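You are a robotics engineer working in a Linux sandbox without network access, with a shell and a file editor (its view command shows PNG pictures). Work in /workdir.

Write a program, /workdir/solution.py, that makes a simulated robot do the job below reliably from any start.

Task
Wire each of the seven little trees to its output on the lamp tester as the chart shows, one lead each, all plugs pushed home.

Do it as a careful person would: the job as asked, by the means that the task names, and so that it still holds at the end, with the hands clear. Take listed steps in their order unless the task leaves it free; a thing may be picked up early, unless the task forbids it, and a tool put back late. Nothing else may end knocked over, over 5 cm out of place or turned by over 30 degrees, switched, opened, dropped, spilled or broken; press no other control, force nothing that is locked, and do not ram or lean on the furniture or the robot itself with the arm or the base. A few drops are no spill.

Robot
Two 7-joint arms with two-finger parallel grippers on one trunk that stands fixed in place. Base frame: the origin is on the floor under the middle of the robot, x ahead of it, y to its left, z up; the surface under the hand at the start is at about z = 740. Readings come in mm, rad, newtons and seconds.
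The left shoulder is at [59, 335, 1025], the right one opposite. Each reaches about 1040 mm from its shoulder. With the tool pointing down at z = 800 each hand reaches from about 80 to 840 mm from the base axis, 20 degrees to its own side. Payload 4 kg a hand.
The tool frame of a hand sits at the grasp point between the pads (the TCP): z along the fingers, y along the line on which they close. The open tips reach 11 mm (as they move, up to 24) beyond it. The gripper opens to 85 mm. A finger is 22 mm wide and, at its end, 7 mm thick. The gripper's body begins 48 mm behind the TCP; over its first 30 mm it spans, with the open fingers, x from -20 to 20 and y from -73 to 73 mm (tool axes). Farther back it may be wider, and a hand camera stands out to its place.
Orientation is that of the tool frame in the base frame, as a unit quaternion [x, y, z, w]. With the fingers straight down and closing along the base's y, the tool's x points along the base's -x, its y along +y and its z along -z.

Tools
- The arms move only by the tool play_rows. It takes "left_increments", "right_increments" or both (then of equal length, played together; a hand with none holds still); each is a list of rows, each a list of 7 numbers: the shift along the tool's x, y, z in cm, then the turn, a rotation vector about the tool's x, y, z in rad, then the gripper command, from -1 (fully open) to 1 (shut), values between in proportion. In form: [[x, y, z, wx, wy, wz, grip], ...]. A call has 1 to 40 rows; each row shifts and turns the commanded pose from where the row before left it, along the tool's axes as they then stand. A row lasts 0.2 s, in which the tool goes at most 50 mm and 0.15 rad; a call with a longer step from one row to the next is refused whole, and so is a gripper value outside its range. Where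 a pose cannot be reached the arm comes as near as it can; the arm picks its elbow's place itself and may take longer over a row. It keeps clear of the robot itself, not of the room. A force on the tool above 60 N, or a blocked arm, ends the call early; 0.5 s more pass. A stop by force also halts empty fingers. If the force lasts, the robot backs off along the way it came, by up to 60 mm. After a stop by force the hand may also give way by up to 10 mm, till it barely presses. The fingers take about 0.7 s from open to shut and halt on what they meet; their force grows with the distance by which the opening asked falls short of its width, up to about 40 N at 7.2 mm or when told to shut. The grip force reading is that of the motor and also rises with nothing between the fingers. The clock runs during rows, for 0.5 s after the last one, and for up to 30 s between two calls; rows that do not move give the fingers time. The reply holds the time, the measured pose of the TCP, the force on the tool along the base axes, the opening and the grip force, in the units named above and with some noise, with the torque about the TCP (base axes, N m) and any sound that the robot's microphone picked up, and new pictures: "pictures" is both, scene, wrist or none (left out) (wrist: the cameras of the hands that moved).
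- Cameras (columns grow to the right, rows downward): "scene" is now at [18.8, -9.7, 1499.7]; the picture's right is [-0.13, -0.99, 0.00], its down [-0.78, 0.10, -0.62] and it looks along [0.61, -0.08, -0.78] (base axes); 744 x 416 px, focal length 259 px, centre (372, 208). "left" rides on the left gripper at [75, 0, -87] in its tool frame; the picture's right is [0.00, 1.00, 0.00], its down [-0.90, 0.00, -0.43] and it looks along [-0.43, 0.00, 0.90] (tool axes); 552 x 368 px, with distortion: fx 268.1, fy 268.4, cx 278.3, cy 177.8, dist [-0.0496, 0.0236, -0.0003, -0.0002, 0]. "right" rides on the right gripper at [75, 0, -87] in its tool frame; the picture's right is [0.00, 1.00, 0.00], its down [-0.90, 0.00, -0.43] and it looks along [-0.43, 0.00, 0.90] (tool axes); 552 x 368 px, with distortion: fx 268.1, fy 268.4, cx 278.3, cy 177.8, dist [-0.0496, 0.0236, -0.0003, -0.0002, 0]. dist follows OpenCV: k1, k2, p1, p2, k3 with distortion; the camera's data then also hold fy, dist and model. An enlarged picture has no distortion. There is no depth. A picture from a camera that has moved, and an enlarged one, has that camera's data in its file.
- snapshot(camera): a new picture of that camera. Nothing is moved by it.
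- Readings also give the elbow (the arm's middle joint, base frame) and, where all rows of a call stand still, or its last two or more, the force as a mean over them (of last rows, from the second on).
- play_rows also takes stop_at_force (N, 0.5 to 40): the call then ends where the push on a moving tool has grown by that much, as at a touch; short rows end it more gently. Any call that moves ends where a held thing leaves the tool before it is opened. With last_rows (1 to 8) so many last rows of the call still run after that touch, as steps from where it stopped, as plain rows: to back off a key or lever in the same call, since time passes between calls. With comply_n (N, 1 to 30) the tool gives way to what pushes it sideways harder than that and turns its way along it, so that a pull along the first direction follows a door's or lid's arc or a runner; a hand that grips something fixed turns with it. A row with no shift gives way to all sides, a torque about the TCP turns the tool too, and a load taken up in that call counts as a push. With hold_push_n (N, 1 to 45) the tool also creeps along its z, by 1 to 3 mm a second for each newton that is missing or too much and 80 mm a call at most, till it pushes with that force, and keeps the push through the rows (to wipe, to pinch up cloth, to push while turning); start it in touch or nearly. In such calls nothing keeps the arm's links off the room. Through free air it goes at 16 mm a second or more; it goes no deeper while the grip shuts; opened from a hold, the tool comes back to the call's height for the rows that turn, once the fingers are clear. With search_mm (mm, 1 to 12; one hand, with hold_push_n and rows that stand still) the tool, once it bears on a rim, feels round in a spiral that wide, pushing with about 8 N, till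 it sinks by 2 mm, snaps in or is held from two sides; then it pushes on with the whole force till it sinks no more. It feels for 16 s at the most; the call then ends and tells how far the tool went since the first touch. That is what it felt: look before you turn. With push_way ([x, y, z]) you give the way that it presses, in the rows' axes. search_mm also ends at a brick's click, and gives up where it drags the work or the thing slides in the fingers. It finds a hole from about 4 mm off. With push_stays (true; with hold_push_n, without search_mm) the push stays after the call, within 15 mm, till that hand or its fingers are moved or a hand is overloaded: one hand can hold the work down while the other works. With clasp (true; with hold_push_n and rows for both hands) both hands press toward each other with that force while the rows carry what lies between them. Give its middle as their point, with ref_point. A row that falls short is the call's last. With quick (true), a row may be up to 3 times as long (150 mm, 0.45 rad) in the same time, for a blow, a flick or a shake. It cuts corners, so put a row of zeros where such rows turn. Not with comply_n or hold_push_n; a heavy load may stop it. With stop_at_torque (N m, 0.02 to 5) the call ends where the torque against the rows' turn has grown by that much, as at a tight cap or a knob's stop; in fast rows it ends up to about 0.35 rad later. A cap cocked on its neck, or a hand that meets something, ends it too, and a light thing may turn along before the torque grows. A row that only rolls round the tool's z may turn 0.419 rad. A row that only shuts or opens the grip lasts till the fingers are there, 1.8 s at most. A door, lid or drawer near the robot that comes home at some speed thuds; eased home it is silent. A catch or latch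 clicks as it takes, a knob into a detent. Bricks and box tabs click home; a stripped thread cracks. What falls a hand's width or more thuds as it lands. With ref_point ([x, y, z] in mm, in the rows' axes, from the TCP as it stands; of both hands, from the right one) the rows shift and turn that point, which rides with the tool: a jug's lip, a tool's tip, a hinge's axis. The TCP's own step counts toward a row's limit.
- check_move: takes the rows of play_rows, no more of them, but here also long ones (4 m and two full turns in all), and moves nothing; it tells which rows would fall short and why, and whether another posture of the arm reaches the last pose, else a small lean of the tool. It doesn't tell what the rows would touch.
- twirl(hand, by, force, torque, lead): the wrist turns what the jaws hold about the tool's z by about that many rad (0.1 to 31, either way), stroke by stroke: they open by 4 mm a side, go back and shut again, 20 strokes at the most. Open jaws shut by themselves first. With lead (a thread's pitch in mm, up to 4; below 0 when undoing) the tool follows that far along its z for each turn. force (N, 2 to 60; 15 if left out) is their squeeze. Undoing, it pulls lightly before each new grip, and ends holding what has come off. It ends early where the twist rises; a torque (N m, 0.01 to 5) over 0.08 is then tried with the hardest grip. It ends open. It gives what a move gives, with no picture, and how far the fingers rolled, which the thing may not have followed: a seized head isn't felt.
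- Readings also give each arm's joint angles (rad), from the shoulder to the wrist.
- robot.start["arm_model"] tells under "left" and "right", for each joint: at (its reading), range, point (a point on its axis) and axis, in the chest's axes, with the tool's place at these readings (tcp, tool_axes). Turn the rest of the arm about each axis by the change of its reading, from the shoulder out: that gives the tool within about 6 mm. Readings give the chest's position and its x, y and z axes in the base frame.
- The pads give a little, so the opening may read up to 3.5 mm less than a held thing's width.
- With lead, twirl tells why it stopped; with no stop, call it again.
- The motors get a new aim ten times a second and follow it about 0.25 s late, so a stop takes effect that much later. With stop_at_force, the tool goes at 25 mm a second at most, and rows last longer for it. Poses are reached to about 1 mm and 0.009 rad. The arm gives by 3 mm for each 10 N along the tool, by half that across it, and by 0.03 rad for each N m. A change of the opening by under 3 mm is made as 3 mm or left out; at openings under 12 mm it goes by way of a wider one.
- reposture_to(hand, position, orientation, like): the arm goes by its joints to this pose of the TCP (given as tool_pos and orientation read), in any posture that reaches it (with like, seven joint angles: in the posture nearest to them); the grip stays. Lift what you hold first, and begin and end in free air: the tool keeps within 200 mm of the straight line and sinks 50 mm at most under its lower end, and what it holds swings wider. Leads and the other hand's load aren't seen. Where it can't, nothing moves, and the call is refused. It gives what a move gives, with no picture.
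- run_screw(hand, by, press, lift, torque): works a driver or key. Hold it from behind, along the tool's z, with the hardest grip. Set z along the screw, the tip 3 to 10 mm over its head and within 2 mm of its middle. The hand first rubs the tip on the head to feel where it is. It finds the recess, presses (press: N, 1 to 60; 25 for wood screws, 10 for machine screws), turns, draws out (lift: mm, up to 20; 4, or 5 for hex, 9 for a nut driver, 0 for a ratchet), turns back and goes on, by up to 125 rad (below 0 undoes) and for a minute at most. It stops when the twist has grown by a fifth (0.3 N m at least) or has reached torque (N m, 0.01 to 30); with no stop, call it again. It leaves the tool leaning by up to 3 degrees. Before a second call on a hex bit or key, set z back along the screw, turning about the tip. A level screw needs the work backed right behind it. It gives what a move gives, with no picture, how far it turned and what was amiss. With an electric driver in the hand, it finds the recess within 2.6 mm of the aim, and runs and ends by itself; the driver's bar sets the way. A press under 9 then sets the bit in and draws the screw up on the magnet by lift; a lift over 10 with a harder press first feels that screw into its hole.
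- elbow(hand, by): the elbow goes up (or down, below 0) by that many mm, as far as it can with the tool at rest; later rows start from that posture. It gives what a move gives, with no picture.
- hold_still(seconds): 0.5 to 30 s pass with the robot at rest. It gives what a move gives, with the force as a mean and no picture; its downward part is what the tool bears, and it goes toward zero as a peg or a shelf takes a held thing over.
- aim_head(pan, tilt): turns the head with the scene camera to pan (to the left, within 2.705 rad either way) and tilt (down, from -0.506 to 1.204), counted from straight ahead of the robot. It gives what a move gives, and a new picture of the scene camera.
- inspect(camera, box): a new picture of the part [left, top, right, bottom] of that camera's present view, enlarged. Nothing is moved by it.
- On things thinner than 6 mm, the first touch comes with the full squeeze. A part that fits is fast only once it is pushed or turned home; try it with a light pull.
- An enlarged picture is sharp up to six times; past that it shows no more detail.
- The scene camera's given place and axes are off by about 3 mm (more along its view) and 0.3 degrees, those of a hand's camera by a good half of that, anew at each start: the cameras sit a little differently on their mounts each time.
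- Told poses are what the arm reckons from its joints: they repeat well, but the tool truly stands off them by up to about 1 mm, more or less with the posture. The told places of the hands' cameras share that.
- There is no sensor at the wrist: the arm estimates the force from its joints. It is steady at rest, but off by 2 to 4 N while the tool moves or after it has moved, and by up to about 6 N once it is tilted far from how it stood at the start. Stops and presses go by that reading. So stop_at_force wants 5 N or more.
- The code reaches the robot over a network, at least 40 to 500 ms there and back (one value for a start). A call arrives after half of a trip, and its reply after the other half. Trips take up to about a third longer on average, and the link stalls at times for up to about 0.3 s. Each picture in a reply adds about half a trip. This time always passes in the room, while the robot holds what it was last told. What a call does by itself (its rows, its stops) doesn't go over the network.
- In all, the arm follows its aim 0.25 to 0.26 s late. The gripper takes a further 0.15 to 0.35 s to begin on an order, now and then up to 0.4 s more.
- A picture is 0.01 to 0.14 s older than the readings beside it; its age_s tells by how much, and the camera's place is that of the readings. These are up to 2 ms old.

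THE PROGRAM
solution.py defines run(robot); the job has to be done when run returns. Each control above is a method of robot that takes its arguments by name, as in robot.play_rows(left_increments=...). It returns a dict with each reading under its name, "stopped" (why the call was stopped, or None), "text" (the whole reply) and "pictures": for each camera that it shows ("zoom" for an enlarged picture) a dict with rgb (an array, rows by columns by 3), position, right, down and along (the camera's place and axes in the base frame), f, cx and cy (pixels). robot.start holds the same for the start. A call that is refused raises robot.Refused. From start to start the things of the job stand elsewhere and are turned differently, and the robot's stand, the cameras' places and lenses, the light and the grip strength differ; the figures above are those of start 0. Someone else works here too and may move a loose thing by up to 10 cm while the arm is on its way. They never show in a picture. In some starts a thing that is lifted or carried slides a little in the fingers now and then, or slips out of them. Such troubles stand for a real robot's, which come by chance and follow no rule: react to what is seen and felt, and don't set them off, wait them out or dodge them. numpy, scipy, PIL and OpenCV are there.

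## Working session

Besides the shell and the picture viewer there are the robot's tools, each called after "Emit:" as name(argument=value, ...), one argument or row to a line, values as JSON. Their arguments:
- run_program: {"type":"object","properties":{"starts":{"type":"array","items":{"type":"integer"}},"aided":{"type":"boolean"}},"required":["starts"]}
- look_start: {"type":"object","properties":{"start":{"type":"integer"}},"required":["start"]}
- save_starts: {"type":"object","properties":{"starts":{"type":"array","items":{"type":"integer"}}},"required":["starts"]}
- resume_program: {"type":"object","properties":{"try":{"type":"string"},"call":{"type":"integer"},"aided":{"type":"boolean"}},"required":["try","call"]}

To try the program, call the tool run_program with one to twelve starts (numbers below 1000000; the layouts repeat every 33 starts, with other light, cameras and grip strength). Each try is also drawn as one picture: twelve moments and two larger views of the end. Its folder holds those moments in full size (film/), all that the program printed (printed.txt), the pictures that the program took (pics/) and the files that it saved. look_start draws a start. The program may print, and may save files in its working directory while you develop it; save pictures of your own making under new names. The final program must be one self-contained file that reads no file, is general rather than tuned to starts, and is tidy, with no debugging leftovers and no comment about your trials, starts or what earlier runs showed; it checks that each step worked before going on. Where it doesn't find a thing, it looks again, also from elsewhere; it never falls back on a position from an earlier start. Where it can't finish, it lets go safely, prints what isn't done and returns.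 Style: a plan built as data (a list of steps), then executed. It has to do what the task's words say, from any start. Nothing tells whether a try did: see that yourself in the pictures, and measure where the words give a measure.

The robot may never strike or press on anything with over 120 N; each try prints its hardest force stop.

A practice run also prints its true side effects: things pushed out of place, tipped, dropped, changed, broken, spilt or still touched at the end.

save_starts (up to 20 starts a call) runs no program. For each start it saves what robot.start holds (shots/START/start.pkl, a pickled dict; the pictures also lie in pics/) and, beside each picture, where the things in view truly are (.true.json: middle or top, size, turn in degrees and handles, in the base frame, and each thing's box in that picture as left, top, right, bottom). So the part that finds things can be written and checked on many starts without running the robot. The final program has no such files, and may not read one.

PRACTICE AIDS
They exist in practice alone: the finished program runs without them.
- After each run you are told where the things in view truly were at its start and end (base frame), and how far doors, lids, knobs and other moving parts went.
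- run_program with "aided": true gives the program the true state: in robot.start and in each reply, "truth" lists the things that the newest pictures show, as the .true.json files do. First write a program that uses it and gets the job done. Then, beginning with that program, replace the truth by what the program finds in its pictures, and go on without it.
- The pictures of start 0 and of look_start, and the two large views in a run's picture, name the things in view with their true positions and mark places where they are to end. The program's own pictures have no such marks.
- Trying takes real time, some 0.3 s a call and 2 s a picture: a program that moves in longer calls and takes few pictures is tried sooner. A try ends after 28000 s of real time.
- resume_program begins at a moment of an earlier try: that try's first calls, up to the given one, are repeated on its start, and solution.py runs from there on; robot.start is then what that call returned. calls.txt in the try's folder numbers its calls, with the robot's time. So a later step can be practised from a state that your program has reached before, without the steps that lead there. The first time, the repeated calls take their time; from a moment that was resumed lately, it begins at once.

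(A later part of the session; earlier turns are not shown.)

```bash
cd /workdir; cat src/f_job.py
```

```text
# ---------------------------------------------------------------- the work

class Bench:
    """The robot at the bench, with what it knows of the things there."""

    def __init__(self, robot):
        self.robot = robot
        self.hands = [Hand(robot, "left"), Hand(robot, "right")]
        self.head = self.middle = self.boxes = self.scene = None
        self.connections, self.setbacks = [], []
        self.head_angles, self.head_error = cycle(HEAD_ANGLES), HeadError()

    # ---- looking

    def zoom(self, depths, heights, widths):
        """An enlarged head picture of a region, given from the middle of the row of boxes."""
        points = np.array([self.middle + [x, y, z] for x, z in zip(depths, heights) for y in widths])
        pixels = project(self.head, points).clip(0, self.head["rgb"].shape[1::-1])
        box = [int(v) for v in (*pixels.min(0), *pixels.max(0))]
        return self.robot.inspect(camera="scene", box=box)["pictures"]["zoom"]

    def table_pictures(self):
        return [self.zoom((-300, 100), (TABLE, TABLE + 70), widths) for widths in ((-20, 560), (-560, 20))]

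    def turn_head(self):
        """Look at the table from the next of some angles."""
        pan, tilt = next(self.head_angles)
        self.head = self.robot.aim_head(pan=pan, tilt=tilt)["pictures"]["scene"]

    def find_things(self):
        """Find the boxes, and read from the chart which output belongs to which tree's socket."""
        for hand in self.hands:
            hand.opening = OPEN
            hand.park()
        for _ in HEAD_ANGLES:
            self.turn_head()
            view = View.level([self.head], TROUGH_TOP * UP, 0.0, (350, 950), (-700, 700), 4.0)
            red, green, blue = np.moveaxis(view.rgb, -1, 0)
            lawn = view.place(*np.nonzero((green > 2 * blue) & (green > 1.15 * red) & (green > 50)))
            if len(lawn) < 100:
                continue
            self.middle = np.array([np.percentile(lawn[:, 0], 5), np.percentile(lawn[:, 1], [2, 98]).mean(), 0])
            cams = self.table_pictures()
            self.boxes = find_boxes(cams, self.middle)
            chart = read_chart(self.zoom((130, 330), (TABLE + 20, TABLE + 390), (-300, 300)))
            if self.boxes and chart:
                tester, *troughs = self.boxes
                trees = [Socket(box, k) for box in troughs for k in range(box.count)]
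                unlike = [[np.linalg.norm(ring_colour(cams, tree) - colour) for colour, _ in chart] for tree in trees]
                self.connections = [(Socket(tester, chart[c][1] - 1), trees[t])
                                    for t, c in zip(*linear_sum_assignment(unlike))]
                self.connections.sort(key=self.turn_of)
                return
        raise Mishap("the boxes and the chart were not found")

    def turn_of(self, connection):
        """Each hand fills its farthest output first, while there is room to lean over the nearer ones."""
        output, tree = connection
        side = best_hand(self.hands, tree).side
        return -side, side * output.place[1]

    def survey(self):
        """With the hands out of the way, see where the boxes and all leads are now."""
        for hand in self.hands:
            hand.park()
        cams = self.table_pictures()
        for box in self.boxes:
            if not follow_box(cams, box):
                raise Mishap(f"the {box.name} is not to be seen")
            box.filled = {k for k in box.filled if not looks_empty(cams, Socket(box, k))}
            box.snapped &= box.filled
        view = TableView.level(cams, at_height(self.middle, PLUG_Z), 0.0,
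                               (-LEADS_DEPTH, 120), (-LEADS_HALF_WIDTH, LEADS_HALF_WIDTH)).mapped(self.boxes)
        seated = [seated_plug(Socket(box, k)) for box in self.boxes for k in sorted(box.filled)]
        shown = [slide_to_height(plug.place, view.eye, PLUG_Z) for plug in seated]
        plugs = seated + [plug for plug in view.plugs()
                          if all(np.linalg.norm(plug.place - place) > 18 for place in shown)]
        plugs = pair_plugs(view, plugs, self.connections, self.scene.plugs if self.scene else [])
        self.scene = Scene(self.boxes, view, plugs, self.setbacks)
        return self.scene

    def hover(self, hand, place, yaw):
        """Look at the table from above a place."""
        above = Pose(at_height(place, HOVER_Z), yaw).moved(-25)
        while not above.clear_of(self.boxes, 8):
            above = above.moved(up=12)
        hand.move(above.at(max(above.place[2], TREE_TOP + 35)), above, look=True)
        view = TableView.level([hand.camera], at_height(place, PLUG_Z), yaw, (-75, 50), (-60, 60), 0.5)
        return view.mapped(self.boxes)

    # ---- handling plugs and cords

    def take(self, grasp):
        """Take a loose plug by its body and lift it."""
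        hand, seen = grasp.hand, grasp.plug
        self.setbacks.append(seen.place)
        hand.opening = OPEN
        expected = Plug(self.head_error.corrected(seen.place), seen.yaw)
        view = self.hover(hand, expected.place, seen.yaw)
        near = [plug for plug in view.plugs() if plug.lies_as(expected, self.head_error.doubt)]
        if not near:
            raise Mishap("the plug is not where it was")
        grasp = replace(grasp, plug=min(near, key=lambda plug: np.linalg.norm(plug.place - expected.place)))
        LOG("hover", (grasp.plug.place - expected.place)[:2], wrap(grasp.plug.yaw - seen.yaw), grasp.plug.doubtful)
        self.head_error.learn(seen.place, grasp.plug.place)

        landing, hand.opening = grasp.pose(grasp.landing), grasp.opening
        hand.move(landing.drawn_back(hand.pose.place[2] - GRASP_Z - 10), landing.drawn_back(16))
        hand.feel(landing.drawn_back(-9))
        height = (hand.pose.drawn_back(-FINGER_TIPS).place[2] - grasp.dip) - TABLE
        LOG("touch", height, grasp.shallow)
        if height > 3 * CORD_RADIUS:
            raise Mishap("the fingers came down on something")
        on_cord = height > CORD_RADIUS + 0.3
        grasp.shallow |= on_cord
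        landing, grip = (grasp.pose(along).moved(up=np.clip(height - 2 * CORD_RADIUS * on_cord, -1.2, 1.2))
                         for along in (grasp.landing, GRIP_AT))
        hand.move(landing)
        if grasp.landing != GRIP_AT:
            hand.set_opening(OPEN)
            if hand.feel(grip, force=8):
                raise Mishap("the fingers could not slide to the plug")
        hand.set_opening(SHUT)
        if not hand.holds_plug:
            raise Mishap("the fingers did not close on the plug alone")
        hand.depth = grasp.depth
        if grasp.way_out is not None:
            grip = replace(grip, place=grip.place + grasp.way_out + UP)
            if hand.feel(grip, force=10):
                raise Mishap("the lead is caught")
            SNAP(hand, "out")
        hand.move(grip.drawn_back(CARRY_Z - GRASP_Z), stride=15)
        if not hand.holds_plug:
            raise Mishap("the plug slipped")
        self.setbacks.pop()

    def draw_out(self, hand, landing):
        """Hoist a lead from under the others, and trail its lower plug on the table to the landing."""
        start, down = hand.pose, touchdown(landing)
        tops = [hand.hoisted(place) for place in np.linspace(start.place, down.place, 9)]
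        if hand.feel(next(top for top in tops if hand.ease(top) > 0), force=9, stride=14):
            self.setbacks.append(start.place)
            hand.move(start, stride=28)
            raise Mishap("the lead is caught or has slipped")
        SNAP(hand, "top")
        hand.move(tops[-1], stride=8, slack=40)
        SNAP(hand, "over")
        hand.move(hand.hoisted(down.moved(-TRAIL_LENGTH).place, TRAIL_Z), stride=11, slack=40)
        SNAP(hand, "trail")

    def carry(self, hand, goal):
        """Carry a plug to a pose, passing well in front of the boxes."""
        start, end = hand.pose, replace(goal.at(CARRY_Z), yaw=hand.own_yaw(goal.yaw))
        for back in span(0, 160, 20):
            way = [replace(pose, place=pose.place - [back * share, 0, 0])
                   for pose, share in ((start, 1.0), (end, 0.5))] + [end]
            path = [step for a, b in zip([start] + way, way) for step in a.steps_to(b, 20)]
            if all(step.clear_of(self.boxes, 0) and step.moved(25).clear_of(self.boxes, 0) for step in path[1:]):
                break
        hand.move(*way, stride=28, slack=5)
        SNAP(hand, "carried")
        hand.move(goal, stride=12, look=True)
        if not hand.holds_plug:
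            raise Mishap("the plug slipped")

    def plug_in(self, hand, socket):
        """Push the plug in this hand home into a socket, and let go of it."""
        yaw, lean = socket.box.yaw, plan_lean(hand, socket)
        guess = self.head_error.corrected(socket.place)
        self.carry(hand, seated_pose(guess, yaw, lean, hand.depth).moved(-42))
        centre_camera(hand)
        place = find_socket(hand, socket, guess)
        self.head_error.learn(socket.place, place)
        home = seated_pose(place, yaw, lean, hand.depth)
        hand.move(home.moved(-30), home.moved(BODY_END - PIN_END - 4), stride=8)
        hand.heard_snap = False
        hand.push(30, search_mm=5)
        LOG("push", hand.heard_snap, local(hand.pose.place, home.place, yaw), hand.pose.place[2] - home.place[2], "lean", lean, "cam", hand.camera_shift)
        if not hand.heard_snap and local(hand.pose.place, home.place, yaw)[0] < -7:
            hand.move(hand.pose.moved(-30), stride=8)
            raise Mishap(f"the pin did not find {socket}")
        socket.mark(snapped=hand.heard_snap)
        self.setbacks.clear()
        hand.set_opening(OPEN)
        hand.move(seated_pose(place, yaw, lean).moved(BEHIND_PLUG - GRIP_AT), stride=10)
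        self.press(hand, socket)

    def press(self, hand, socket):
        """With the fingers as a fork round the cord, press on the back of a plug; a stiff one is wiggled home first."""
        start = hand.pose
        for force in (32, 45, 32):
            snapped = socket.snapped
            hand.set_opening(FORK)
            touched = hand.feel(start.moved(36), stride=2.5)
            if touched:
                hand.push(25 if snapped else force, wiggle=0.0 if snapped else 1.5)
                LOG("press", hand.heard_snap, local(hand.pose.place, socket.place, socket.box.yaw), hand.reply[hand.name + "_force"], hand.width)
                hand.back_off()
            hand.set_opening(OPEN)
            socket.mark(snapped=touched and hand.heard_snap)
            if snapped or not touched:
                break
            hand.move(start, stride=10, slack=5)
        if not socket.snapped:
            raise Mishap("the plug has not snapped home")

    def pull(self, pulls):
        """Make the best of these pulls at a cord."""
        pull = best_pull(self.scene, self.hands, pulls)
        hand, start, cord = pull.hand, pull.way[0], pull.plug.cord
        LOG("pull", hand.name, *[(p.place.round().tolist(), round(p.yaw, 1)) for p in pull.way])
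        self.setbacks.append(start.place)
        hand.opening = PINCH
        expected = self.head_error.corrected(start.place)
        view = self.hover(hand, expected, start.yaw)
        piece = cord[np.linalg.norm(cord - at_height(start.place, CORD_Z), axis=1) < 22]
        across = span(-6, 6, 0.5)
        shifts = expected - start.place + across[:, None] * leftward(start.yaw)
        cover = view.sample(blur(view.cords, 3), slide_to_height(piece + shifts[:, None], view.eye, PLUG_Z)).mean(1)
        best = (cover - 0.02 * abs(across)).argmax()
        if cover[best] < 0.35:
            raise Mishap("the cord is not where it was")
        start = replace(start, place=start.place + shifts[best])
        hand.move(start.at(hand.pose.place[2] - 10), start.moved(up=20))
        hand.feel(start.moved(up=-3))
        hand.move(hand.pose.moved(up=0.7))
        hand.set_opening(SHUT)
        LOG("pinch", hand.width, hand.pose.place, cover[best])
        if not hand.holds or hand.width > 2 * CORD_RADIUS + 0.5:
            raise Mishap("the fingers did not close on one cord")
        if hand.feel(start.moved(up=4), *pull.way[1:], force=8, stride=8):
            raise Mishap("the cord is caught or has slipped")
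        hand.set_opening(PINCH)

    def let_go(self):
        """Bring the hands to rest, with what they held laid on the table."""
        for hand in self.hands:
            if hand.holds and hand.pose.place[2] > GRASP_Z + 8:
                low = replace(hand.pose, lean=0.0, pitch=0.0).at(CARRY_Z)
                while not low.at(GRASP_Z).clear_of(self.boxes, 45):
                    low = replace(low, place=low.place - [15, 0, 0])
                hand.play(hand.rows([low, low.at(GRASP_Z + 25)], 20, rest=0))
                hand.feel(low.at(GRASP_Z))
            if hand.opening == SHUT:
                hand.set_opening(OPEN)
            try:
                hand.park()
            except Mishap as trouble:
                print(f"bring the hands to rest: {trouble}")

    # ---- the steps of the plan

    def steady(self, box):
        """Push a light box gently against the rail behind it, so that it does not give way to the plugs."""
        hand = best_hand(self.hands, box)
        hand.opening = WIDE
        face = Pose(at_height(self.head_error.corrected(box.place), box.top - 22), 0.0, pitch=-0.25).drawn_back(11)
        before = face.moved(-32 - WIDE / 2 * abs(np.tan(box.yaw)))
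        hand.move(before.at(TREE_TOP + 45), before)
        box.steady = hand.feel(face.moved(35), force=14, stride=3)
        LOG("steady", box.name, box.steady, hand.pose.place - face.place, hand.reply[hand.name + "_force"])
        hand.move(hand.pose.moved(-25))

    def press_home(self, socket):
        """Come down behind a plug that sits in its socket, and press it the rest of the way."""
        hand = best_hand(self.hands, socket)
        lean = plan_lean(hand, socket)
        if lean is None:
            raise Mishap(f"no hand reaches {socket}")
        behind = seated_pose(self.head_error.corrected(socket.place), socket.box.yaw, lean).moved(BEHIND_PLUG - GRIP_AT)
        hand.opening, hand.heard_snap = OPEN, False
        hand.move(behind.drawn_back(70).at(TREE_TOP + 45), behind.drawn_back(70), behind.drawn_back(25))
        if hand.feel(behind, force=8):
            raise Mishap("the fingers came down on something")
        self.press(hand, socket)

    def begin_lead(self, socket, mate):
        """Plug in the first end of an unused lead; if that can't be taken as it lies, move it first."""
        for plug in filter(self.scene.beside_box, self.scene.unused):
            grasp = plan_grasp(self.scene, plug, best_hand(self.hands, plug))
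            if grasp:
                return self.shift(grasp, grasp.hand)
        later = [pair for pair in self.connections if socket not in pair and not any(end.filled for end in pair)]
        choice = choose_lead(self.scene, self.hands, [(socket, mate)] + later)
        if choice is None:
            return self.uncover(best_hand(self.hands, mate))
        grasp, landing = choice
        if not grasp.fit_to_plug_in:
            return self.shift(grasp, grasp.hand)
        LOG("first", socket, grasp.hand.name, grasp.plug.place, grasp.plug.yaw, grasp.landing, grasp.lean, grasp.cost, "to", landing.place, landing.yaw)
        self.take(grasp)
        self.draw_out(grasp.hand, landing)
        self.plug_in(grasp.hand, socket)

    def uncover(self, hand):
        """Tug a plug of an unused lead out into the open, for this hand."""
        plugs = self.scene.unused
        if not plugs:
            self.turn_head()
            raise Mishap("no unused lead is to be seen")
        handy = [plug for plug in plugs if hand.side * np.sin(plug.yaw) > 0] or plugs
        self.pull(tug for plug in handy for tug in tugs(self.scene, plug))

    def finish_lead(self, socket, begun):
        """Plug in the loose end of a begun lead; if that can't be taken as it lies, either hand lays it down anew."""
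        hand, plug = best_hand(self.hands, socket), begun.partner
        if plug and plug.sureness > 6:
            grasp = choose_grasp(self.scene, self.hands, plug, socket)
            LOG("second", socket, plug.place, plug.yaw, plug.sureness, grasp and (grasp.hand.name, grasp.landing, grasp.lean, round(grasp.cost)))
            if grasp:
                self.take(grasp)
                return self.plug_in(grasp.hand, socket)
            for giver in sorted(self.hands, key=lambda other: other is not hand):
                if grasp := plan_grasp(self.scene, plug, giver):
                    return self.shift(grasp, hand)
        if not plug and begun.overhangs:
            return self.pull(swings(self.scene, begun, hand.side))
        self.pull(tugs(self.scene, plug or loose_end(begun)))

    def shift(self, grasp, taker):
        """Take a plug and lay it down in the open, for the same hand or the other."""
        hand, spot = grasp.hand, choose_spot(self.scene, grasp, taker)
        LOG("shift", grasp.plug.place, hand.name, spot.place, spot.yaw)
        self.take(grasp)
        spot = spot.at(PLUG_Z + hand.depth)
        self.carry(hand, spot.moved(up=22))
        hand.feel(spot)
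        hand.set_opening(OPEN)


@dataclass
class Steady:
    """A step: set a box against the rail."""
    box: Box
    tries: int = 0

    @property
    def done(self):
        return self.box.steady

    def work(self, bench):
        bench.steady(self.box)

    def __str__(self):
        return f"set the {self.box.name} against the rail"


@dataclass
class Fill:
    """A step: push a plug home into socket; its lead's other plug belongs in mate."""
    socket: Socket
    mate: Socket
    tries: int = 0

    @property
    def done(self):
        return self.socket.snapped

    def work(self, bench):
        if self.socket.filled:
            bench.press_home(self.socket)
        elif self.mate.filled:
            bench.finish_lead(self.socket, bench.scene.seated(self.mate))
        else:
            bench.begin_lead(self.socket, self.mate)

    def __str__(self):
        return f"push a plug home into {self.socket}"


def make_plan(bench):
    """First the boxes, then two steps for each tree: its output, and the tree itself."""
    return [Steady(box) for box in bench.boxes] + [
        step for output, tree in bench.connections for step in (Fill(output, tree), Fill(tree, output))]


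def succeeds(bench, name, action):
    """Whether an action went through; after one that did not, the hands are brought to rest."""
    try:
        action(bench)
    except (Mishap, bench.robot.Refused) as trouble:
        print(f"{name}: {trouble}")
        bench.let_go()
        return False
    return True


def surveyed(bench):
    """Whether the table could be seen, with the head at one angle or another."""
    for _ in HEAD_ANGLES:
        if succeeds(bench, "look at the table", Bench.survey):
            return True
        bench.turn_head()
    return False


def carry_out(bench, plan):
    """Look, and work at the first step that is not done. One that fails too often waits for the next round."""
    while surveyed(bench):
        step = min((step for step in plan if not step.done), key=lambda step: step.tries // TRIES, default=None)
        if step is None or step.tries == TRIES * ROUNDS:
            return
        step.tries += 1
        succeeds(bench, step, step.work)


def run(robot):
    bench = Bench(robot)
    try:
        bench.find_things()
    except (Mishap, robot.Refused) as trouble:
        print(f"Nothing is wired: {trouble}")
        return
    plan = make_plan(bench)
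    carry_out(bench, plan)
    bench.let_go()
    undone = [step for step in plan if not step.done]
    for step in undone:
        print(f"Not done: {step}")
    if not undone:
        print("All seven trees are wired.")
```

```bash
cd /workdir; cat src/a_head.py src/d_hands.py; cat tmp/t32.py; cat build.sh final.sh
```

```text
"""Wire each little tree to its output on the lamp tester, as the chart shows.

The head camera finds the boxes, reads the chart and follows every cord from plug to
plug. The hands move one plug at a time, aim by their own cameras and push until the
plug snaps home. Lengths are in mm, angles in rad. A yaw is the way in which a pin points.
"""
from contextlib import suppress
from dataclasses import dataclass, field, replace
from functools import cached_property, lru_cache
from itertools import combinations, cycle

import cv2
import numpy as np
from scipy import ndimage
from scipy.optimize import linear_sum_assignment
from scipy.spatial import cKDTree
from scipy.spatial.transform import Rotation

# The things of the job. Places along a plug count from the middle of its body.
TABLE = 740.0
PLUG_RADIUS, CORD_RADIUS = 7.0, 2.0
PLUG_Z = TABLE + PLUG_RADIUS
CORD_Z = TABLE + CORD_RADIUS
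SOCKET_Z = TABLE + 30.0
RING_RADIUS = 8.0
BODY_END, PIN_END, CONE_END = 13.0, 27.0, -23.0
CORD_LENGTH, CORD_STRIDE, LONE_CORD = 441.0, 7.0, 260.0
TROUGH_TOP, TREE_TOP = TABLE + 55.0, TABLE + 165.0
LEADS_DEPTH = 320.0
LEADS_HALF_WIDTH = 600.0

# The hands. Heights are those of the grasp point between the pads.
FINGER_TIPS, FINGER_WIDTH, FINGER_THICKNESS = 24.0, 22.0, 7.0
GRASP_Z = TABLE + FINGER_TIPS + 1.0
CARRY_Z = TABLE + 78.0
HOVER_Z = TABLE + 110.0
HOIST_Z, TRAIL_Z = TABLE + 530.0, TABLE + 410.0
TRAIL_LENGTH, TRAIL_SLIDE, TRAIL_ROLL, LAID_LENGTH = 230.0, 75.0, 25.0, 355.0
UPPER_ARM, FOREARM, WRIST_TO_TOOL = 421.0, 314.0, 310.0
HOME_POSTURE = [-0.9, 0.25, -0.6, 1.8, 0.2, 1.1, 1.8]
PUSH_RESERVE = 32.0
SAG = 0.08  # how far the tool sinks for each newton of a level push
GRASP_LEANS = (0, -0.1, 0.1, -0.2, 0.2, -0.3, 0.3)
GRIP_AT, BEHIND_PLUG = -10.0, -42.0
WIDE, OPEN, PINCH, FORK, SHUT = 85.0, 21.0, 13.0, 9.0, 0.0

HEAD_ANGLES = [(0, 0.85), (0.15, 0.75), (-0.15, 0.95), (0.4, 0.85), (-0.4, 0.85)]
TRIES, ROUNDS = 4, 3

UP = np.array([0.0, 0.0, 1.0])


class Mishap(Exception):
    """A step did not go as it should; it may be tried again after a new look."""


# ---------------------------------------------------------------- geometry and pictures

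def ahead(yaw):
    return np.array([np.cos(yaw), np.sin(yaw), 0.0])


def leftward(yaw):
    return ahead(yaw + np.pi / 2)


def wrap(angle):
    return (angle + np.pi) % (2 * np.pi) - np.pi


def at_height(point, z):
    return np.array([point[0], point[1], z], float)


def local(points, origin, yaw):
    """Level coordinates (ahead, leftward) of points in a frame that stands at origin."""
    frame = np.array([ahead(yaw)[:2], leftward(yaw)[:2]])
    return (np.asarray(points)[..., :2] - origin[:2]) @ frame.T


def project(cam, points):
    """Pixels (column, row) of base-frame points."""
    axes = np.array([cam["right"], cam["down"], cam["along"]], np.float32)
    q = (np.asarray(points, np.float32) - np.asarray(cam["position"], np.float32)) @ axes.T
    depth = np.maximum(q[..., 2], 1.0)
    x, y = q[..., 0] / depth, q[..., 1] / depth
    if "dist" in cam:
        k1, k2, p1, p2, k3 = (float(k) for k in cam["dist"])
        r2 = np.minimum(x * x + y * y, 4.0)
        gain = 1 + r2 * (k1 + r2 * (k2 + r2 * k3))
        x, y = (x * gain + 2 * p1 * x * y + p2 * (r2 + 2 * x * x),
                y * gain + 2 * p2 * x * y + p1 * (r2 + 2 * y * y))
    return np.stack([cam["cx"] + cam["f"] * x, cam["cy"] + cam.get("fy", cam["f"]) * y], -1)


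def slide_to_height(points, eye, z):
    """Where the lines of sight from eye through points meet the height z."""
    rays = np.asarray(points, float) - eye
    return eye + rays * ((z - eye[2]) / rays[..., 2:])


class View:
    """A plane as some pictures show it: pixel (row, col) is origin + row*down + col*right."""

    def __init__(self, cams, origin, down, right, shape):
        self.origin, self.down, self.right = origin, down, right
        self.step = np.linalg.norm(right)
        self.eye = np.asarray(cams[0]["position"], float)
        points = self.place(*np.indices(shape, np.float32))
        self.rgb = np.zeros((*shape, 3), np.float32)
        best = np.zeros(shape, np.float32)
        for cam in cams:
            u, v = np.moveaxis(project(cam, points).astype(np.float32), -1, 0).copy()
            height, width = cam["rgb"].shape[:2]
            margin = np.minimum(np.minimum(u, width - 1 - u), np.minimum(v, height - 1 - v))
            part = cv2.remap(np.asarray(cam["rgb"], np.float32), u, v, cv2.INTER_LINEAR)
            np.copyto(self.rgb, part, where=(margin > best)[..., None])
            best = np.maximum(best, margin)
        self.seen = best > 0

    @classmethod
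    def level(cls, cams, origin, yaw, along, across, step=1.0):
        """The level plane through origin, over two ranges of the frame that stands there."""
        corner = origin + along[1] * ahead(yaw) + across[1] * leftward(yaw)
        shape = [int((high - low) / step) + 1 for low, high in (along, across)]
        return cls(cams, corner, -step * ahead(yaw), -step * leftward(yaw), shape)

    @classmethod
    def upright(cls, cams, origin, yaw, half_height, half_width, step):
        """The upright plane through origin that faces a pin with this yaw."""
        corner = origin + half_height * UP + half_width * leftward(yaw)
        shape = [int(2 * half / step) + 1 for half in (half_height, half_width)]
        return cls(cams, corner, -step * UP, -step * leftward(yaw), shape)

    def place(self, rows, cols):
        return self.origin + np.multiply.outer(rows, self.down) + np.multiply.outer(cols, self.right)

    def pixel(self, points):
        """(rows, cols) of points in the plane; a level plane also takes them without z."""
        n = np.shape(points)[-1]
        offset = points - self.origin[:n]
        return np.array([offset @ axis[:n] / (axis @ axis) for axis in (self.down, self.right)])

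    def sample(self, image, points, order=1, outside=0.0):
        return ndimage.map_coordinates(image, self.pixel(points), order=order, cval=outside)


def blur(image, sigma):
    return cv2.GaussianBlur(image, (0, 0), sigma)


def peaks(image, spacing, floor):
    """(rows, cols) of the local maxima above floor."""
    return np.nonzero((image >= cv2.dilate(image, np.ones((spacing, spacing)))) & (image > floor))


def grid(*ranges):
    """All combinations of the values in the ranges, one a row."""
    return np.stack(np.meshgrid(*ranges, indexing="ij"), -1).reshape(-1, len(ranges))


def span(low, high, step):
    return np.arange(low, high + step / 2, step)


# ---------------------------------------------------------------- the hands

FINGERS_DOWN = np.diag([-1.0, 1.0, -1.0])

# Points on the outside of a hand that stands open for a plug, and of its camera, in the tool frame.
HULL = np.concatenate(
    [grid([-x, 0, x], [-y, 0, y], [z]) for z, x, y in (
        (24, 11, 17), (16, 11, 21), (3, 11, 22), (-10, 11, 23), (-18, 19, 33), (-27, 19, 42), (-33, 19, 45),
        (-39, 19, 49), (-45, 20, 52), (-55, 20, 58), (-66, 20, 64), (-90, 36, 45), (-130, 36, 45))]
    + [grid([55, 95], [-25, 25], [-70, -105])])


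@dataclass(frozen=True)
class Pose:
    """A place of the tool. Its camera is behind it; lean rolls it about the way ahead."""
    place: np.ndarray
    yaw: float
    lean: float = 0.0
    pitch: float = 0.0

    @property
    def axes(self):
        return Rotation.from_euler("ZXY", [self.yaw, self.lean, self.pitch]).as_matrix() @ FINGERS_DOWN

    def moved(self, forward=0.0, left=0.0, up=0.0):
        return replace(self, place=self.place + forward * ahead(self.yaw) + left * leftward(self.yaw) + up * UP)

    def drawn_back(self, distance):
        return replace(self, place=self.place - distance * self.axes[:, 2])

    def at(self, z):
        return replace(self, place=at_height(self.place, z))

    def hull(self):
        return self.place + HULL @ self.axes.T

    def clear_of(self, boxes, margin=3.0):
        return not any(box.holds(self.hull(), margin).any() for box in boxes)

    def steps_to(self, goal, stride):
        start, end = (np.array([*p.place, p.yaw, p.lean, p.pitch]) for p in (self, goal))
        change = end - start
        count = int(max(np.linalg.norm(change[:3]) / stride, np.linalg.norm(change[3:]) / 0.14)) + 1
        return [Pose(v[:3], *v[3:]) for v in np.linspace(start, end, count + 1)[1:]]


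class Hand:
    """An arm with its gripper and camera."""

    def __init__(self, robot, name):
        self.robot, self.name = robot, name
        self.side = 1 if name == "left" else -1
        self.shoulder = np.array([59.0, 335.0 * self.side, 1025.0])
        self.home = Pose(np.array([395.0, 480.0 * self.side, 990.0]), self.side * np.pi / 2)
        self.reply = robot.start
        self.opening = self.width
        self.depth = GRASP_Z - PLUG_Z  # how far beyond the grasp point the held plug's axis lies
        self.camera_shift = 0.0
        self.heard_snap = False

    def own_yaw(self, yaw):
        """The same yaw, counted within the range through which this wrist turns."""
        middle = 1.96 * self.side
        return middle + wrap(yaw - middle)

    def wrist(self, pose):
        """Where the wrist is in this pose, from the shoulder."""
        return pose.place - WRIST_TO_TOOL * pose.axes[:, 2] - self.shoulder

    def reaches(self, pose):
        return 258 < np.linalg.norm(self.wrist(pose)) < 722 and -0.42 < self.side * self.own_yaw(pose.yaw) < 4.3

    def ease(self, pose):
        """How far this pose is from an upright upper arm, a folded wrist and a straight elbow."""
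        wrist = self.wrist(pose)
        distance = np.linalg.norm(wrist)
        spread = (UPPER_ARM ** 2 + distance ** 2 - FOREARM ** 2) / (2 * UPPER_ARM * distance)
        rise = np.arcsin(wrist[2] / distance) + np.arccos(np.clip(spread, -1, 1))
        elbow = UPPER_ARM * (np.cos(rise) * ahead(np.arctan2(wrist[1], wrist[0])) + np.sin(rise) * UP)
        fold = np.arccos(np.clip((wrist - elbow) @ pose.axes[:, 2] / FOREARM, -1, 1))
        return min(np.pi / 2 - 0.1 - rise, 2.04 - fold, (720 - distance) / 200)

    def hoisted(self, place, z=HOIST_Z):
        """The easiest pose at this height from which a lead hangs over a place.

        The hand faces the boxes as nearly as its wrist allows, since turning it later twists the cord.
        """
        x, y, _ = place - self.shoulder
        yaw = self.side * max(0.0, np.arctan2(self.side * y, x) - 0.2)
        poses = [Pose(at_height(place, z), yaw, pitch=pitch).moved(75 + 65 * pitch) for pitch in span(-0.7, 0, 0.05)]
        return max(poses, key=self.ease)

    @property
    def pose(self):
        axes = Rotation.from_quat(self.reply[f"{self.name}_orientation"]).as_matrix()
        yaw, lean, pitch = Rotation.from_matrix(axes @ FINGERS_DOWN).as_euler("ZXY")
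        return Pose(np.array(self.reply[f"{self.name}_tool_pos"], float), self.own_yaw(yaw), lean, pitch)

    @property
    def width(self):
        return self.reply[f"{self.name}_grip_width"]

    @property
    def holds(self):
        return self.opening == SHUT and self.width > 0.8

    @property
    def holds_plug(self):
        return self.opening == SHUT and 12.3 < self.width < 15.0

    @property
    def camera(self):
        cam = self.reply["pictures"][self.name]
        return {**cam, "position": cam["position"] + self.camera_shift * np.asarray(cam["right"])}

    def rows(self, goals, stride, rest):
        grip = 1 - 2 * min(self.opening, 85) / 85
        path = [self.pose]
        for goal in goals:
            path += path[-1].steps_to(replace(goal, yaw=self.own_yaw(goal.yaw)), stride)
        return [[*(a.axes.T @ (b.place - a.place) / 10).tolist(),
                 *Rotation.from_matrix(a.axes.T @ b.axes).as_rotvec().tolist(), grip]
                for a, b in zip(path, path[1:])] + [[0.0] * 6 + [grip]] * rest

    def play(self, rows, look=False, **options):
        """Play rows; returns why they were stopped, or None."""
        for first in range(0, len(rows), 40):
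            pictures = "wrist" if look and first + 40 >= len(rows) else "none"
            self.reply = self.robot.play_rows(**{f"{self.name}_increments": rows[first:first + 40]},
                                              pictures=pictures, **options)
            self.heard_snap |= any("heard" in line and "snap" in line for line in self.reply["text"].splitlines())
            if self.reply["stopped"]:
                break
        return self.reply["stopped"]

    def move(self, *goals, stride=45.0, look=False, slack=2.0):
        """Go through free air by way of these poses, and make sure of arriving within slack."""
        goal = goals[-1]
        stopped = self.play(self.rows(goals, stride, rest=2), look)
        if not stopped and np.linalg.norm(self.pose.place - goal.place) > slack:
            stopped = self.play(self.rows([goal], stride, rest=2), look)
        if stopped:
            raise Mishap(f"the {self.name} hand was stopped: {stopped}")
        pose = self.pose
        if np.linalg.norm(pose.place - goal.place) > slack + 3 or np.linalg.norm(pose.axes - goal.axes) > 0.08:
            raise Mishap(f"the {self.name} hand fell short of its aim")

    def feel(self, *goals, force=6.0, stride=5.0):
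        """Go slowly by way of these poses; returns whether a touch ended the move."""
        return bool(self.play(self.rows(goals, stride, rest=0), stop_at_force=force))

    def set_opening(self, opening):
        self.opening = opening
        self.play(self.rows([], 0, rest=2))

    def push(self, force, wiggle=0.0, **options):
        """Push ahead with this force. A wiggle goes round a circle of that radius, and takes up the arm's sag."""
        pose = self.pose.drawn_back(SAG * force)
        circle = [pose.moved(left=wiggle * np.sin(turn), up=wiggle * np.cos(turn))
                  for turn in span(0, 4 * np.pi, np.pi / 3)] + [pose]
        rows = self.rows([], 0, rest=6) + self.rows(circle if wiggle else [], 5, rest=4)
        self.play(rows, hold_push_n=force, push_way=[-1, 0, 0], **options)

    def back_off(self):
        """Draw back until the hand has stopped pushing."""
        for _ in range(5):
            self.play(self.rows([self.pose.moved(-12)], 6, rest=0))
            if ahead(self.pose.yaw) @ self.reply[f"{self.name}_force"] > -7:
                break

    def park(self):
        """Rise along the fingers, clear of the trees, go out of the head camera's view and unwind the arm."""
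        pose = self.pose
        if np.linalg.norm(pose.place - self.home.place) > 10:
            if pose.place[2] < TREE_TOP + 30:
                out = pose.drawn_back(max(0.0, HOVER_Z - pose.place[2]))
                self.move(out, replace(out, place=at_height(out.place - [40, 0, 0], TREE_TOP + 45)), slack=15)
            self.move(self.home, slack=15)
        if abs(np.subtract(self.reply[f"{self.name}_joint angles"], HOME_POSTURE)).max() > 0.9:
            LOG("reposture", self.name, self.reply[f"{self.name}_joint angles"])
            with suppress(self.robot.Refused):
                self.reply = self.robot.reposture_to(
                    hand=self.name, position=self.home.place.tolist(), like=HOME_POSTURE,
                    orientation=Rotation.from_matrix(self.home.axes).as_quat().tolist())


class HeadError:
    """How the places that the head camera gives are off: by a shift, a stretch and a turn, learnt from the hands."""

    def __init__(self):
        self.terms, self.offsets = np.diag([0.3, 0.3, 150.0, 400.0]), np.zeros(4)

    @staticmethod
    def terms_at(place):
        x, y = place[0] - 500, place[1]
        return np.array([[1, 0, x, -y], [0, 1, y, x]])

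    def learn(self, place, found):
        self.terms = np.r_[self.terms, self.terms_at(place)]
        self.offsets = np.r_[self.offsets, (found - place)[:2]]

    @property
    def doubt(self):
        """How far off a corrected place may still be."""
        return 14.0 if self.offsets.any() else 22.0

    def corrected(self, place):
        fit = np.linalg.lstsq(self.terms, self.offsets, rcond=None)[0]
        return place + [*self.terms_at(place) @ fit, 0]


def centre_camera(hand):
    """The fingers centre the plug that they hold: take the camera's sideways error from that."""
    pose = hand.pose
    x, y, z = pose.axes.T
    step = 0.25
    view = View([hand.camera], pose.place + hand.depth * z + 10 * x - 20 * y, -step * x, step * y, (220, 161))
    image = np.log(view.rgb.mean(2) + 25)
    mirrored = np.ascontiguousarray(image[:, 20:-20][:, ::-1])
    hand.camera_shift -= (cv2.matchTemplate(image, mirrored, cv2.TM_CCOEFF_NORMED).argmax() - 20) * step / 2


def find_socket(hand, socket, guess):
    """Where near guess the hand's camera sees this socket, by the empty rings of its box."""
    box = socket.box
    view = View.upright([hand.camera], guess, box.yaw, 24, 95, 0.5)
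    rings = ring_map(view)
    empty = np.array([box.socket(k) - socket.place for k in range(box.count)
                      if k not in box.filled and abs(k - socket.index) * box.pitch < 80])
    shifts = grid(span(-14, 14, 0.5), span(-10, 10, 0.25)) @ np.array([ahead(box.yaw), leftward(box.yaw)])
    scores = ring_scores(view, rings, guess + shifts[:, None] + empty).clip(0)
    best = (scores ** 2).sum(1).argmax()
    LOG("rings", scores[best], shifts[best])
    if scores[best].max() < 0.27:
        raise Mishap(f"{socket} is not where it was")
    return guess + shifts[best]


from off import *
core.LOG=lambda *a:None
for f in sys.argv[1:]:
    b=bench_of(f+'.pkl'); s=b.survey()
    b.take=lambda g:print(' take',g.hand.name,g.plug.place.round(),g.landing,round(g.cost),'sure',round(g.plug.sureness),end='')
    b.draw_out=lambda h,l:print(' land',l.place.round(),end='')
    b.plug_in=lambda h,so:print(' ->',so,'lean',plan_lean(h,so),end='')
    def shift(g,t): p=choose_spot(s,g,t); print(' shift',g.hand.name,g.plug.place.round(),'for',t.name,p.place.round(),round(p.yaw,2),end='')
    def pull(ps): p=best_pull(s,b.hands,ps); print(' pull',p.hand.name,[q.place.round().tolist() for q in p.way],end='')
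    b.shift,b.pull=shift,pull
    f,*skip=f,
    print(f,end=':')
    for st in [st for st in make_plan(b) if not st.done and isinstance(st,Fill) and (st.mate.filled or st.socket.box is b.boxes[0])][:2]:
        try: st.work(b)
        except Mishap as m: print(' !!',m,end='')
        print(' |',end='')
        if not st.mate.filled: break
    print()
#!/bin/bash
# build.sh [steps] [snaps] [run/svNNN]  -> development build
cd /workdir; cat src/[a-z]_*.py > solution.py; echo "STEPS, SNAPS = ${1:-99}, ${2:-0}" >> solution.py
[ -n "$3" ] && python - "$3" >> solution.py <<'X'
import sys,pickle,zlib,base64,numpy as np
d=pickle.load(open('runs/'+sys.argv[1]+'.pkl','rb')); del d['cams']; d['head']={k:v for k,v in d['head'].items() if k!='rgb'}
for b in d['boxes']: b['looks']=b['looks'].round().astype(np.uint8)
print('RESUME = "%s"'%base64.b64encode(zlib.compress(pickle.dumps(d))).decode())
X
python -m pyflakes solution.py 2>/dev/null; python -c "import ast;ast.parse(open('solution.py').read())"
#!/bin/bash
cd /workdir; cat src/[a-y]_*.py | grep -vE '^\s*(if plug: )?(LOG|SNAP)\(' > solution.py
python - <<'Y'
s=open('/workdir/solution.py').read().rstrip('\n')+'\n'; open('/workdir/solution.py','w').write(s)
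Y
python -m pyflakes solution.py; python -m pycodestyle --max-line-length=125 solution.py 2>/dev/null | head -20; python -c "import ast;ast.parse(open('solution.py').read())"; wc solution.py
```

```bash
cd /workdir; cat src/c_leads.py; cat src/z_debug.py; ls runs | tail -8; ls runs/040_start27 | head -40
```

```text
# ---------------------------------------------------------------- plugs and cords

@dataclass(eq=False)
class Plug:
    """An end of a lead, loose on the table or in a socket."""
    place: np.ndarray
    yaw: float
    socket: Socket = None
    doubtful: bool = False
    partner: "Plug" = None
    cord: np.ndarray = None
    sureness: float = 0.0

    @property
    def begun(self):
        """Whether an end of this plug's lead is in a socket."""
        return bool(self.socket or self.partner and self.partner.socket)

    @property
    def overhangs(self):
        """Whether the cord of this seated plug runs out to the table's edge."""
        return bool(self.socket) and self.place[0] - self.cord[-1, 0] > 215

    def point(self, along, across=0.0):
        return (self.place + np.multiply.outer(along, ahead(self.yaw))
                + np.multiply.outer(across, leftward(self.yaw)))

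    def lies_as(self, other, distance):
        if self.socket:
            return self.socket == other.socket
        return np.linalg.norm(self.place - other.place) < distance and abs(wrap(self.yaw - other.yaw)) < 0.6


class TableView(View):
    """The table from above, with maps of where it is hidden by cords and by plugs."""

    def mapped(self, boxes):
        behind = np.zeros(self.seen.shape, np.uint8)
        for box in boxes:
            outline = self.pixel(slide_to_height(box.corners(), self.eye, self.origin[2]))[::-1].T
            cv2.fillConvexPoly(behind, cv2.convexHull(np.int32(outline.round())), 1)
        red, green, blue = np.moveaxis(blur(self.rgb + 1, 0.6 / self.step), -1, 0)
        tint = green - (red + blue) / 2
        clear = self.seen & (behind == 0)
        lit = clear & (green >= np.percentile(green[clear], 50))
        bare_tint, bare_green = (self.background(image) for image in (tint, green))
        bare_tint = np.maximum(bare_tint, 1)
        self.light = green / bare_green
        on_table = blur(np.float32(clear & (bare_tint > 0.2 * np.median(tint[lit]))), 1 / self.step)
        self.on_table = on_table > 0.5
        self.cords = np.clip(1 - tint / bare_tint, 0, 1) * self.on_table
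        self.grey = np.clip(1 - tint / green / np.median((tint / green)[lit]), 0, 1) * self.seen
        return self

    def background(self, image):
        size = int(27 / self.step) | 1
        filled = cv2.morphologyEx(blur(image, 1.5 / self.step), cv2.MORPH_CLOSE, np.ones((size, size)))
        return blur(filled, 2 / self.step)

    def outline(self, image, places, yaws, along, across):
        """The mean of a map over points of a plug's outline, for plugs at many places and yaws."""
        axis = np.stack([np.cos(yaws), np.sin(yaws), 0 * yaws], -1)
        side = np.cross(axis, places - self.eye)
        side /= np.linalg.norm(side, axis=-1, keepdims=True)
        a, b = grid(along, across).T[..., None]
        points = places[:, None] + a * axis[:, None] + b * side[:, None]
        return self.sample(image, slide_to_height(points, self.eye, self.origin[2])).mean(-1)

    def body_fit(self, places, yaws):
        inside = self.outline(self.grey, places, yaws, span(-11, 11, 4.4), [-4.5, -1.5, 1.5, 4.5])
        beside = self.outline(self.grey, places, yaws, span(-11, 11, 4.4), [-7.5, 7.5])
        beyond = self.outline(self.grey, places, yaws, [-18, -15, 15, 18], [-5.5, 5.5])
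        ends = self.outline(self.grey, places, yaws, [-22, -19, -16, 16, 19, 22], [0])
        return inside - 0.4 * beside - 0.4 * beyond + 0.3 * ends

    def pin_fit(self, places, yaws):
        """How much the end ahead looks like a pin: bright, thin and without a cord."""
        return (self.outline(self.light, places, yaws, span(17, 23, 2), [-1, 0, 1])
                - self.outline(self.grey, places, yaws, span(15, 19, 2), [-2, 2])
                - self.outline(self.cords, places, yaws, span(31, 43, 3), [-2, 0, 2]))

    def plugs(self):
        """The plugs in the view. One whose pin is not plain is doubtful, and may be listed both ways round."""
        solid = blur(self.grey * self.cords * (self.light < 0.8), 4.5 / self.step)
        found = []
        for place in self.place(*peaks(solid, int(9 / self.step) | 1, 0.33)):
            yaw = 0.0
            for shift, turn in ((4.0, np.pi / 2), (1.5, 0.2), (0.6, 0.06)):
                tries = grid(*[np.linspace(-shift, shift, 5)] * 2, [0], np.linspace(-turn, turn, 13 if turn > 1 else 7))
                fits = self.body_fit(place + tries[:, :3], yaw + tries[:, 3])
                place, yaw = place + tries[fits.argmax(), :3], yaw + tries[fits.argmax(), 3]
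            found.append((fits.max(), place, yaw))
        found.sort(key=lambda item: -item[0])
        plugs = []
        for fit, place, yaw in found:
            apart = [abs(local(place, other.place, other.yaw)) / [20, 11] for other in plugs]
            if fit > np.clip(0.72 * found[0][0], 0.5, 0.68) and all(gap.max() > 1 for gap in apart):
                ways = wrap(np.array([yaw, yaw + np.pi]))
                pins = self.pin_fit(np.array([place, place]), ways)
                plugs += [Plug(place, way, doubtful=pin < -0.35 or np.ptp(pins) < 0.5)
                          for way, pin in zip(ways, pins) if pin > pins.max() - 0.5]
        return plugs


def seated_plug(socket):
    return Plug(socket.place - BODY_END * ahead(socket.box.yaw), socket.box.yaw, socket)


def follow_cords(view, plugs):
    """For each two plugs, the cost and course of the likeliest cord between them.

    The course from a plug to None is the first part of its cord, wherever that may end.
    """
    stride, turns = CORD_STRIDE, np.array([0, -0.06, 0.06, -0.14, 0.14, -0.27, 0.27, -0.45, 0.45, -0.7, 0.7])
    astray = np.where(view.on_table, 3 * (1 - blur(view.cords, 0.8 / view.step) / 0.85).clip(0, 1) ** 2, 1.2)
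    tails = np.array([slide_to_height(plug.point(CONE_END), view.eye, view.origin[2]) for plug in plugs])
    tails = tails[:, 0] + 1j * tails[:, 1]
    yaws = np.array([plug.yaw for plug in plugs])
    seated = np.array([plug.socket is not None for plug in plugs], int)

    source, side = grid(np.arange(len(plugs)), np.arange(-4, 5)).T
    place = tails[source] + 1j * side * np.exp(1j * yaws[source])
    heading, cost = yaws[source] + np.pi, 0.05 * side ** 2
    history = [(place, source)]
    best = np.full((len(plugs), len(plugs)), np.inf)
    ends = {}
    for n in range(1, int((CORD_LENGTH + 90) / stride)):
        before = np.repeat(np.arange(len(place)), len(turns))
        turn = np.tile(turns, len(place))
        source, heading = source[before], heading[before] + turn
        move = stride * np.exp(1j * heading)
        place = place[before] + move
        cost = cost[before] + 9 * turn ** 2
        for point in (place, place - move / 2):
            cost += view.sample(astray, np.stack([point.real, point.imag], -1), outside=1.2) / 2
        least = np.full(len(plugs), np.inf)
        np.minimum.at(least, source, cost)
        keep = np.flatnonzero(cost < least[source] + 9)
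        keep = keep[np.argsort(cost[keep])]
        cell = np.int64([source[keep], place[keep].real / 3, place[keep].imag / 2.5, heading[keep] / 0.2]).T
        keep = keep[np.unique(cell @ [1 << 48, 1 << 32, 1 << 16, 1], return_index=True)[1]]
        keep = keep[np.argsort(cost[keep] - least[source[keep]])[:250 * len(plugs)]]
        source, place, heading, cost = source[keep], place[keep], heading[keep], cost[keep]
        history.append((place, before[keep]))

        for k in np.flatnonzero((cost == least[source]) & (n * stride < LONE_CORD)):
            on_cord = view.sample(astray, np.array([[place[k].real, place[k].imag]]), outside=1.2) < 0.5
            if on_cord and n - ends.get((source[k], None), [0])[0] <= 6:
                ends[source[k], None] = n, k
        gap = (tails - place[:, None]) * np.exp(-1j * yaws)
        for k, target in np.argwhere((abs(gap.real) <= stride) & (abs(gap.imag) < 7)):
            raised = seated[source[k]] + seated[target]
            excess = n * stride + gap[k, target].real - (CORD_LENGTH + 15 * raised)
            total = (cost[k] + 0.1 * gap[k, target].imag ** 2 + 9 * wrap(heading[k] - yaws[target]) ** 2
                     + 0.5 * (excess / (6 + 5 * raised)) ** 2)
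            if total < best[source[k], target]:
                best[source[k], target], ends[source[k], target] = total, (n, k)

    courses = {}
    for pair, (n, k) in ends.items():
        course = []
        for place, before in history[n::-1]:
            course.append([place[k].real, place[k].imag])
            k = before[k]
        courses[pair] = slide_to_height(np.insert(course[::-1], 2, view.origin[2], 1), view.eye, CORD_Z)
    return best, courses


def cheapest_pairing(costs, alone):
    """The cheapest way to pair the ends, given what each costs if left alone: (cost, pairs)."""
    @lru_cache(maxsize=None)
    def solve(rest):
        if not rest:
            return 0.0, ()
        options = [(solve(rest[1:])[0] + alone[rest[0]], solve(rest[1:])[1])]
        for k, other in enumerate(rest[1:], 1):
            if costs[rest[0], other] < alone[rest[0]] + alone[other]:
                cost, pairs = solve(rest[1:k] + rest[k + 1:])
                options.append((cost + costs[rest[0], other], pairs + ((rest[0], other),)))
        return min(options)

    return solve(tuple(range(len(costs))))


def pair_plugs(view, plugs, wired, earlier):
    """Give each plug its partner, its cord and how sure that is.

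    Wired are the sockets that belong together; pairs among the earlier plugs count where they still lie.
    Returns the plugs without those lone ones that are doubtful or have no cord.
    """
    if not plugs:
        return []
    one_way, courses = follow_cords(view, plugs)
    costs = np.minimum(one_way, one_way.T)
    np.fill_diagonal(costs, np.inf)
    former = [next((old for old in earlier if old.sureness > 10 and plug.lies_as(old, 18)), None) for plug in plugs]
    for i, j in combinations(range(len(plugs)), 2):
        if former[i] and former[j] and former[i].partner is former[j]:
            costs[i, j] = costs[j, i] = min(costs[i, j], 40) - 12
    index = {plug.socket: k for k, plug in enumerate(plugs) if plug.socket}
    for i, j in combinations(index.values(), 2):
        costs[i, j] = costs[j, i] = np.inf
    for i, j in ((index[a], index[b]) for a, b in wired if a in index and b in index):
        costs[[i, j]] = costs[:, [i, j]] = np.inf
        costs[i, j] = costs[j, i] = 0
    for k, plug in enumerate(plugs):
        plug.cord = courses.get((k, None), plug.point([CONE_END]))
    alone = [6.0 if plug.doubtful else 12.0 if plug.overhangs else 26.0 for plug in plugs]
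    total, pairs = cheapest_pairing(costs, alone)
    for i, j in pairs:
        without = costs.copy()
        without[i, j] = without[j, i] = np.inf
        sureness = cheapest_pairing(without, alone)[0] - total
        if one_way[j, i] < one_way[i, j]:
            i, j = j, i
        course = courses.get((i, j))
        for plug, partner, order in ((plugs[i], plugs[j], 1), (plugs[j], plugs[i], -1)):
            plug.partner, plug.sureness = partner, sureness
            if one_way[i, j] < 60:
                plug.cord = course[::order]
    return [plug for plug in plugs if plug.socket or plug.partner or len(plug.cord) > 6 and not plug.doubtful]




# ======== development only
import pickle, time, traceback
np.set_printoptions(precision=2, suppress=True, linewidth=170)
_STATE = {"n": 0, "t": 0.0, "s": 0}
def LOG(*a):
    with open("log.txt", "a") as f:
        print(f"#{_STATE['n']} {_STATE['t']:.0f}s", *[round(float(v), 2) if isinstance(v, (float, np.floating)) else v for v in a], file=f)
_print = print
def print(*a, **k):
    if "file" not in k:
        LOG("!!", *a)
        _STATE["s"] += 1
        if _STATE["s"] > 3 and "All seven" not in a[0]: return
        a = (f"#{_STATE['n']}",) + tuple(str(v).replace("push a plug home into socket", "").replace(" of the", "")[:110] for v in a)
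    _print(*a, **k)

class _Spy:
    def __init__(s, robot):
        s.robot, s.start, s.Refused = robot, robot.start, robot.Refused
    def __getattr__(s, name):
        def call(**k):
            r = getattr(s.robot, name)(**k)
            _STATE["n"] += 1
            _STATE["t"] = r.get("t", _STATE["t"])
            if name == "play_rows":
                h = "left" if "left_increments" in k else "right"
                extra = [l for l in r["text"].split("\n") if not l.startswith(("left_", "right_", "chest", "head", "t:", "left joints", "right joints", "stops so", "stopped"))]
                with open("moves.txt", "a") as f:
                    _print(_STATE["n"], r["t"], h[0], len(k[h + "_increments"]), r[h + "_tool_pos"], r[h + "_force"], r[h + "_grip_width"], np.round(r[h + "_joint angles"], 1).tolist(), (r["stopped"] or "").split("; the commanded")[0], *extra, file=f)
            return r
        return call

def _draw(view, plugs):
    im = np.ascontiguousarray(np.clip(view.rgb, 0, 255).astype(np.uint8))
    cols = [(255,0,0),(0,0,255),(255,0,255),(255,140,0),(0,200,255),(255,255,0),(140,0,200),(255,255,255)] * 4
    px = lambda p: tuple(int(round(v)) for v in view.pixel(slide_to_height(p, view.eye, PLUG_Z)[:2])[::-1])
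    done, n = set(), 0
    for k, p in enumerate(plugs):
        if p.cord is not None and id(p) not in done:
            done.add(id(p.partner)); cv2.polylines(im, [np.int32([px(q) for q in p.cord])], False, cols[n], 1, cv2.LINE_AA); n += 1
        cv2.line(im, px(p.point(0.)), px(p.point(34.)), (255,60,60), 1, cv2.LINE_AA); cv2.circle(im, px(p.place), 2, (0,255,0), -1)
        if not p.socket: cv2.putText(im, "%.0f" % p.sureness, px(p.point(20.) + [14, 10, 0]), 0, .4, (0,0,120), 1, cv2.LINE_AA)
    return im

_survey, _pictures = Bench.survey, Bench.table_pictures
def _table_pictures(self):
    self.cams = _pictures(self)
    return self.cams
def _survey2(self):
    t = time.process_time()
    scene = _survey(self)
    im = _draw(scene.view, scene.plugs)
    cv2.putText(im, "#%d" % _STATE["n"], (5, 25), 0, .8, (255, 0, 0), 2)
    cv2.imwrite("sv%03d.jpg" % _STATE["n"], im[:, :, ::-1])
    pickle.dump(dict(cams=self.cams, boxes=[dict(vars(b)) for b in self.boxes], middle=self.middle, head=self.head,
                     wired=[[(self.boxes.index(s.box), s.index) for s in w] for w in self.connections],
                     hands=[(0, h.camera_shift) for h in self.hands], err=vars(self.head_error)), open("sv%03d.pkl" % _STATE["n"], "wb"))
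    LOG("survey", len(scene.plugs), *[(b.place[:2].round(1).tolist(), round(float(np.degrees(b.yaw)), 1)) for b in self.boxes])
    return scene
Bench.survey, Bench.table_pictures = _survey2, _table_pictures

_run, _plan = run, make_plan
def SNAP(hand, name):
    if SNAPS:
        for _ in range(SNAPS if name in ("top", "over") else 1):
            hand.robot.inspect(camera="scene", box=[250, 110, 560, 310] if hand.side < 0 else [184, 110, 494, 310]); LOG("snap", name, _STATE["t"], hand.pose.place, hand.pose.pitch)
def make_plan(bench):
    plan = _plan(bench)
    LOG("plan", [s.socket.index + 1 for s in plan[3::2]])
    return plan[:STEPS]
def run(robot):
    try:
        _run(_Spy(robot))
    except Exception:
        LOG(traceback.format_exc()); _print(traceback.format_exc()[-600:])

RESUME = None
_find = Bench.find_things
def _find2(self):
    if RESUME is None:
        return _find(self)
    import base64, zlib
    d = pickle.loads(zlib.decompress(base64.b64decode(RESUME)))
    self.middle, self.head, self.boxes = d["middle"], {**d["head"], "rgb": np.zeros((416, 744, 3))}, new_boxes()
    for bx, v in zip(self.boxes, d["boxes"]): vars(bx).update(v); bx.looks = np.float32(bx.looks)
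    self.connections = sorted((tuple(Socket(self.boxes[i], k) for i, k in sorted(w)) for w in d["wired"]), key=self.turn_of)
    vars(self.head_error).update(d["err"]); next(self.head_angles)
    for h, (_, cs) in zip(self.hands, d["hands"]): h.camera_shift, h.opening = cs, OPEN
Bench.find_things = _find2
040_start24
040_start25
040_start26
040_start27
040_start28
040_start29
040_start30
040_start31
calls.txt
film
film.png
pics
printed.txt
solution.py
sv008.jpg
sv008.pkl
sv017.jpg
sv017.pkl
sv026.jpg
sv026.pkl
sv035.jpg
sv035.pkl
sv045.jpg
sv045.pkl
sv054.jpg
sv054.pkl
sv090.jpg
sv090.pkl
sv117.jpg
sv117.pkl
sv146.jpg
sv146.pkl
sv169.jpg
sv169.pkl
sv182.jpg
sv182.pkl
sv196.jpg
sv196.pkl
sv241.jpg
sv241.pkl
sv249.jpg
sv249.pkl
sv261.jpg
sv261.pkl
sv272.jpg
sv272.pkl
sv284.jpg
sv284.pkl
```

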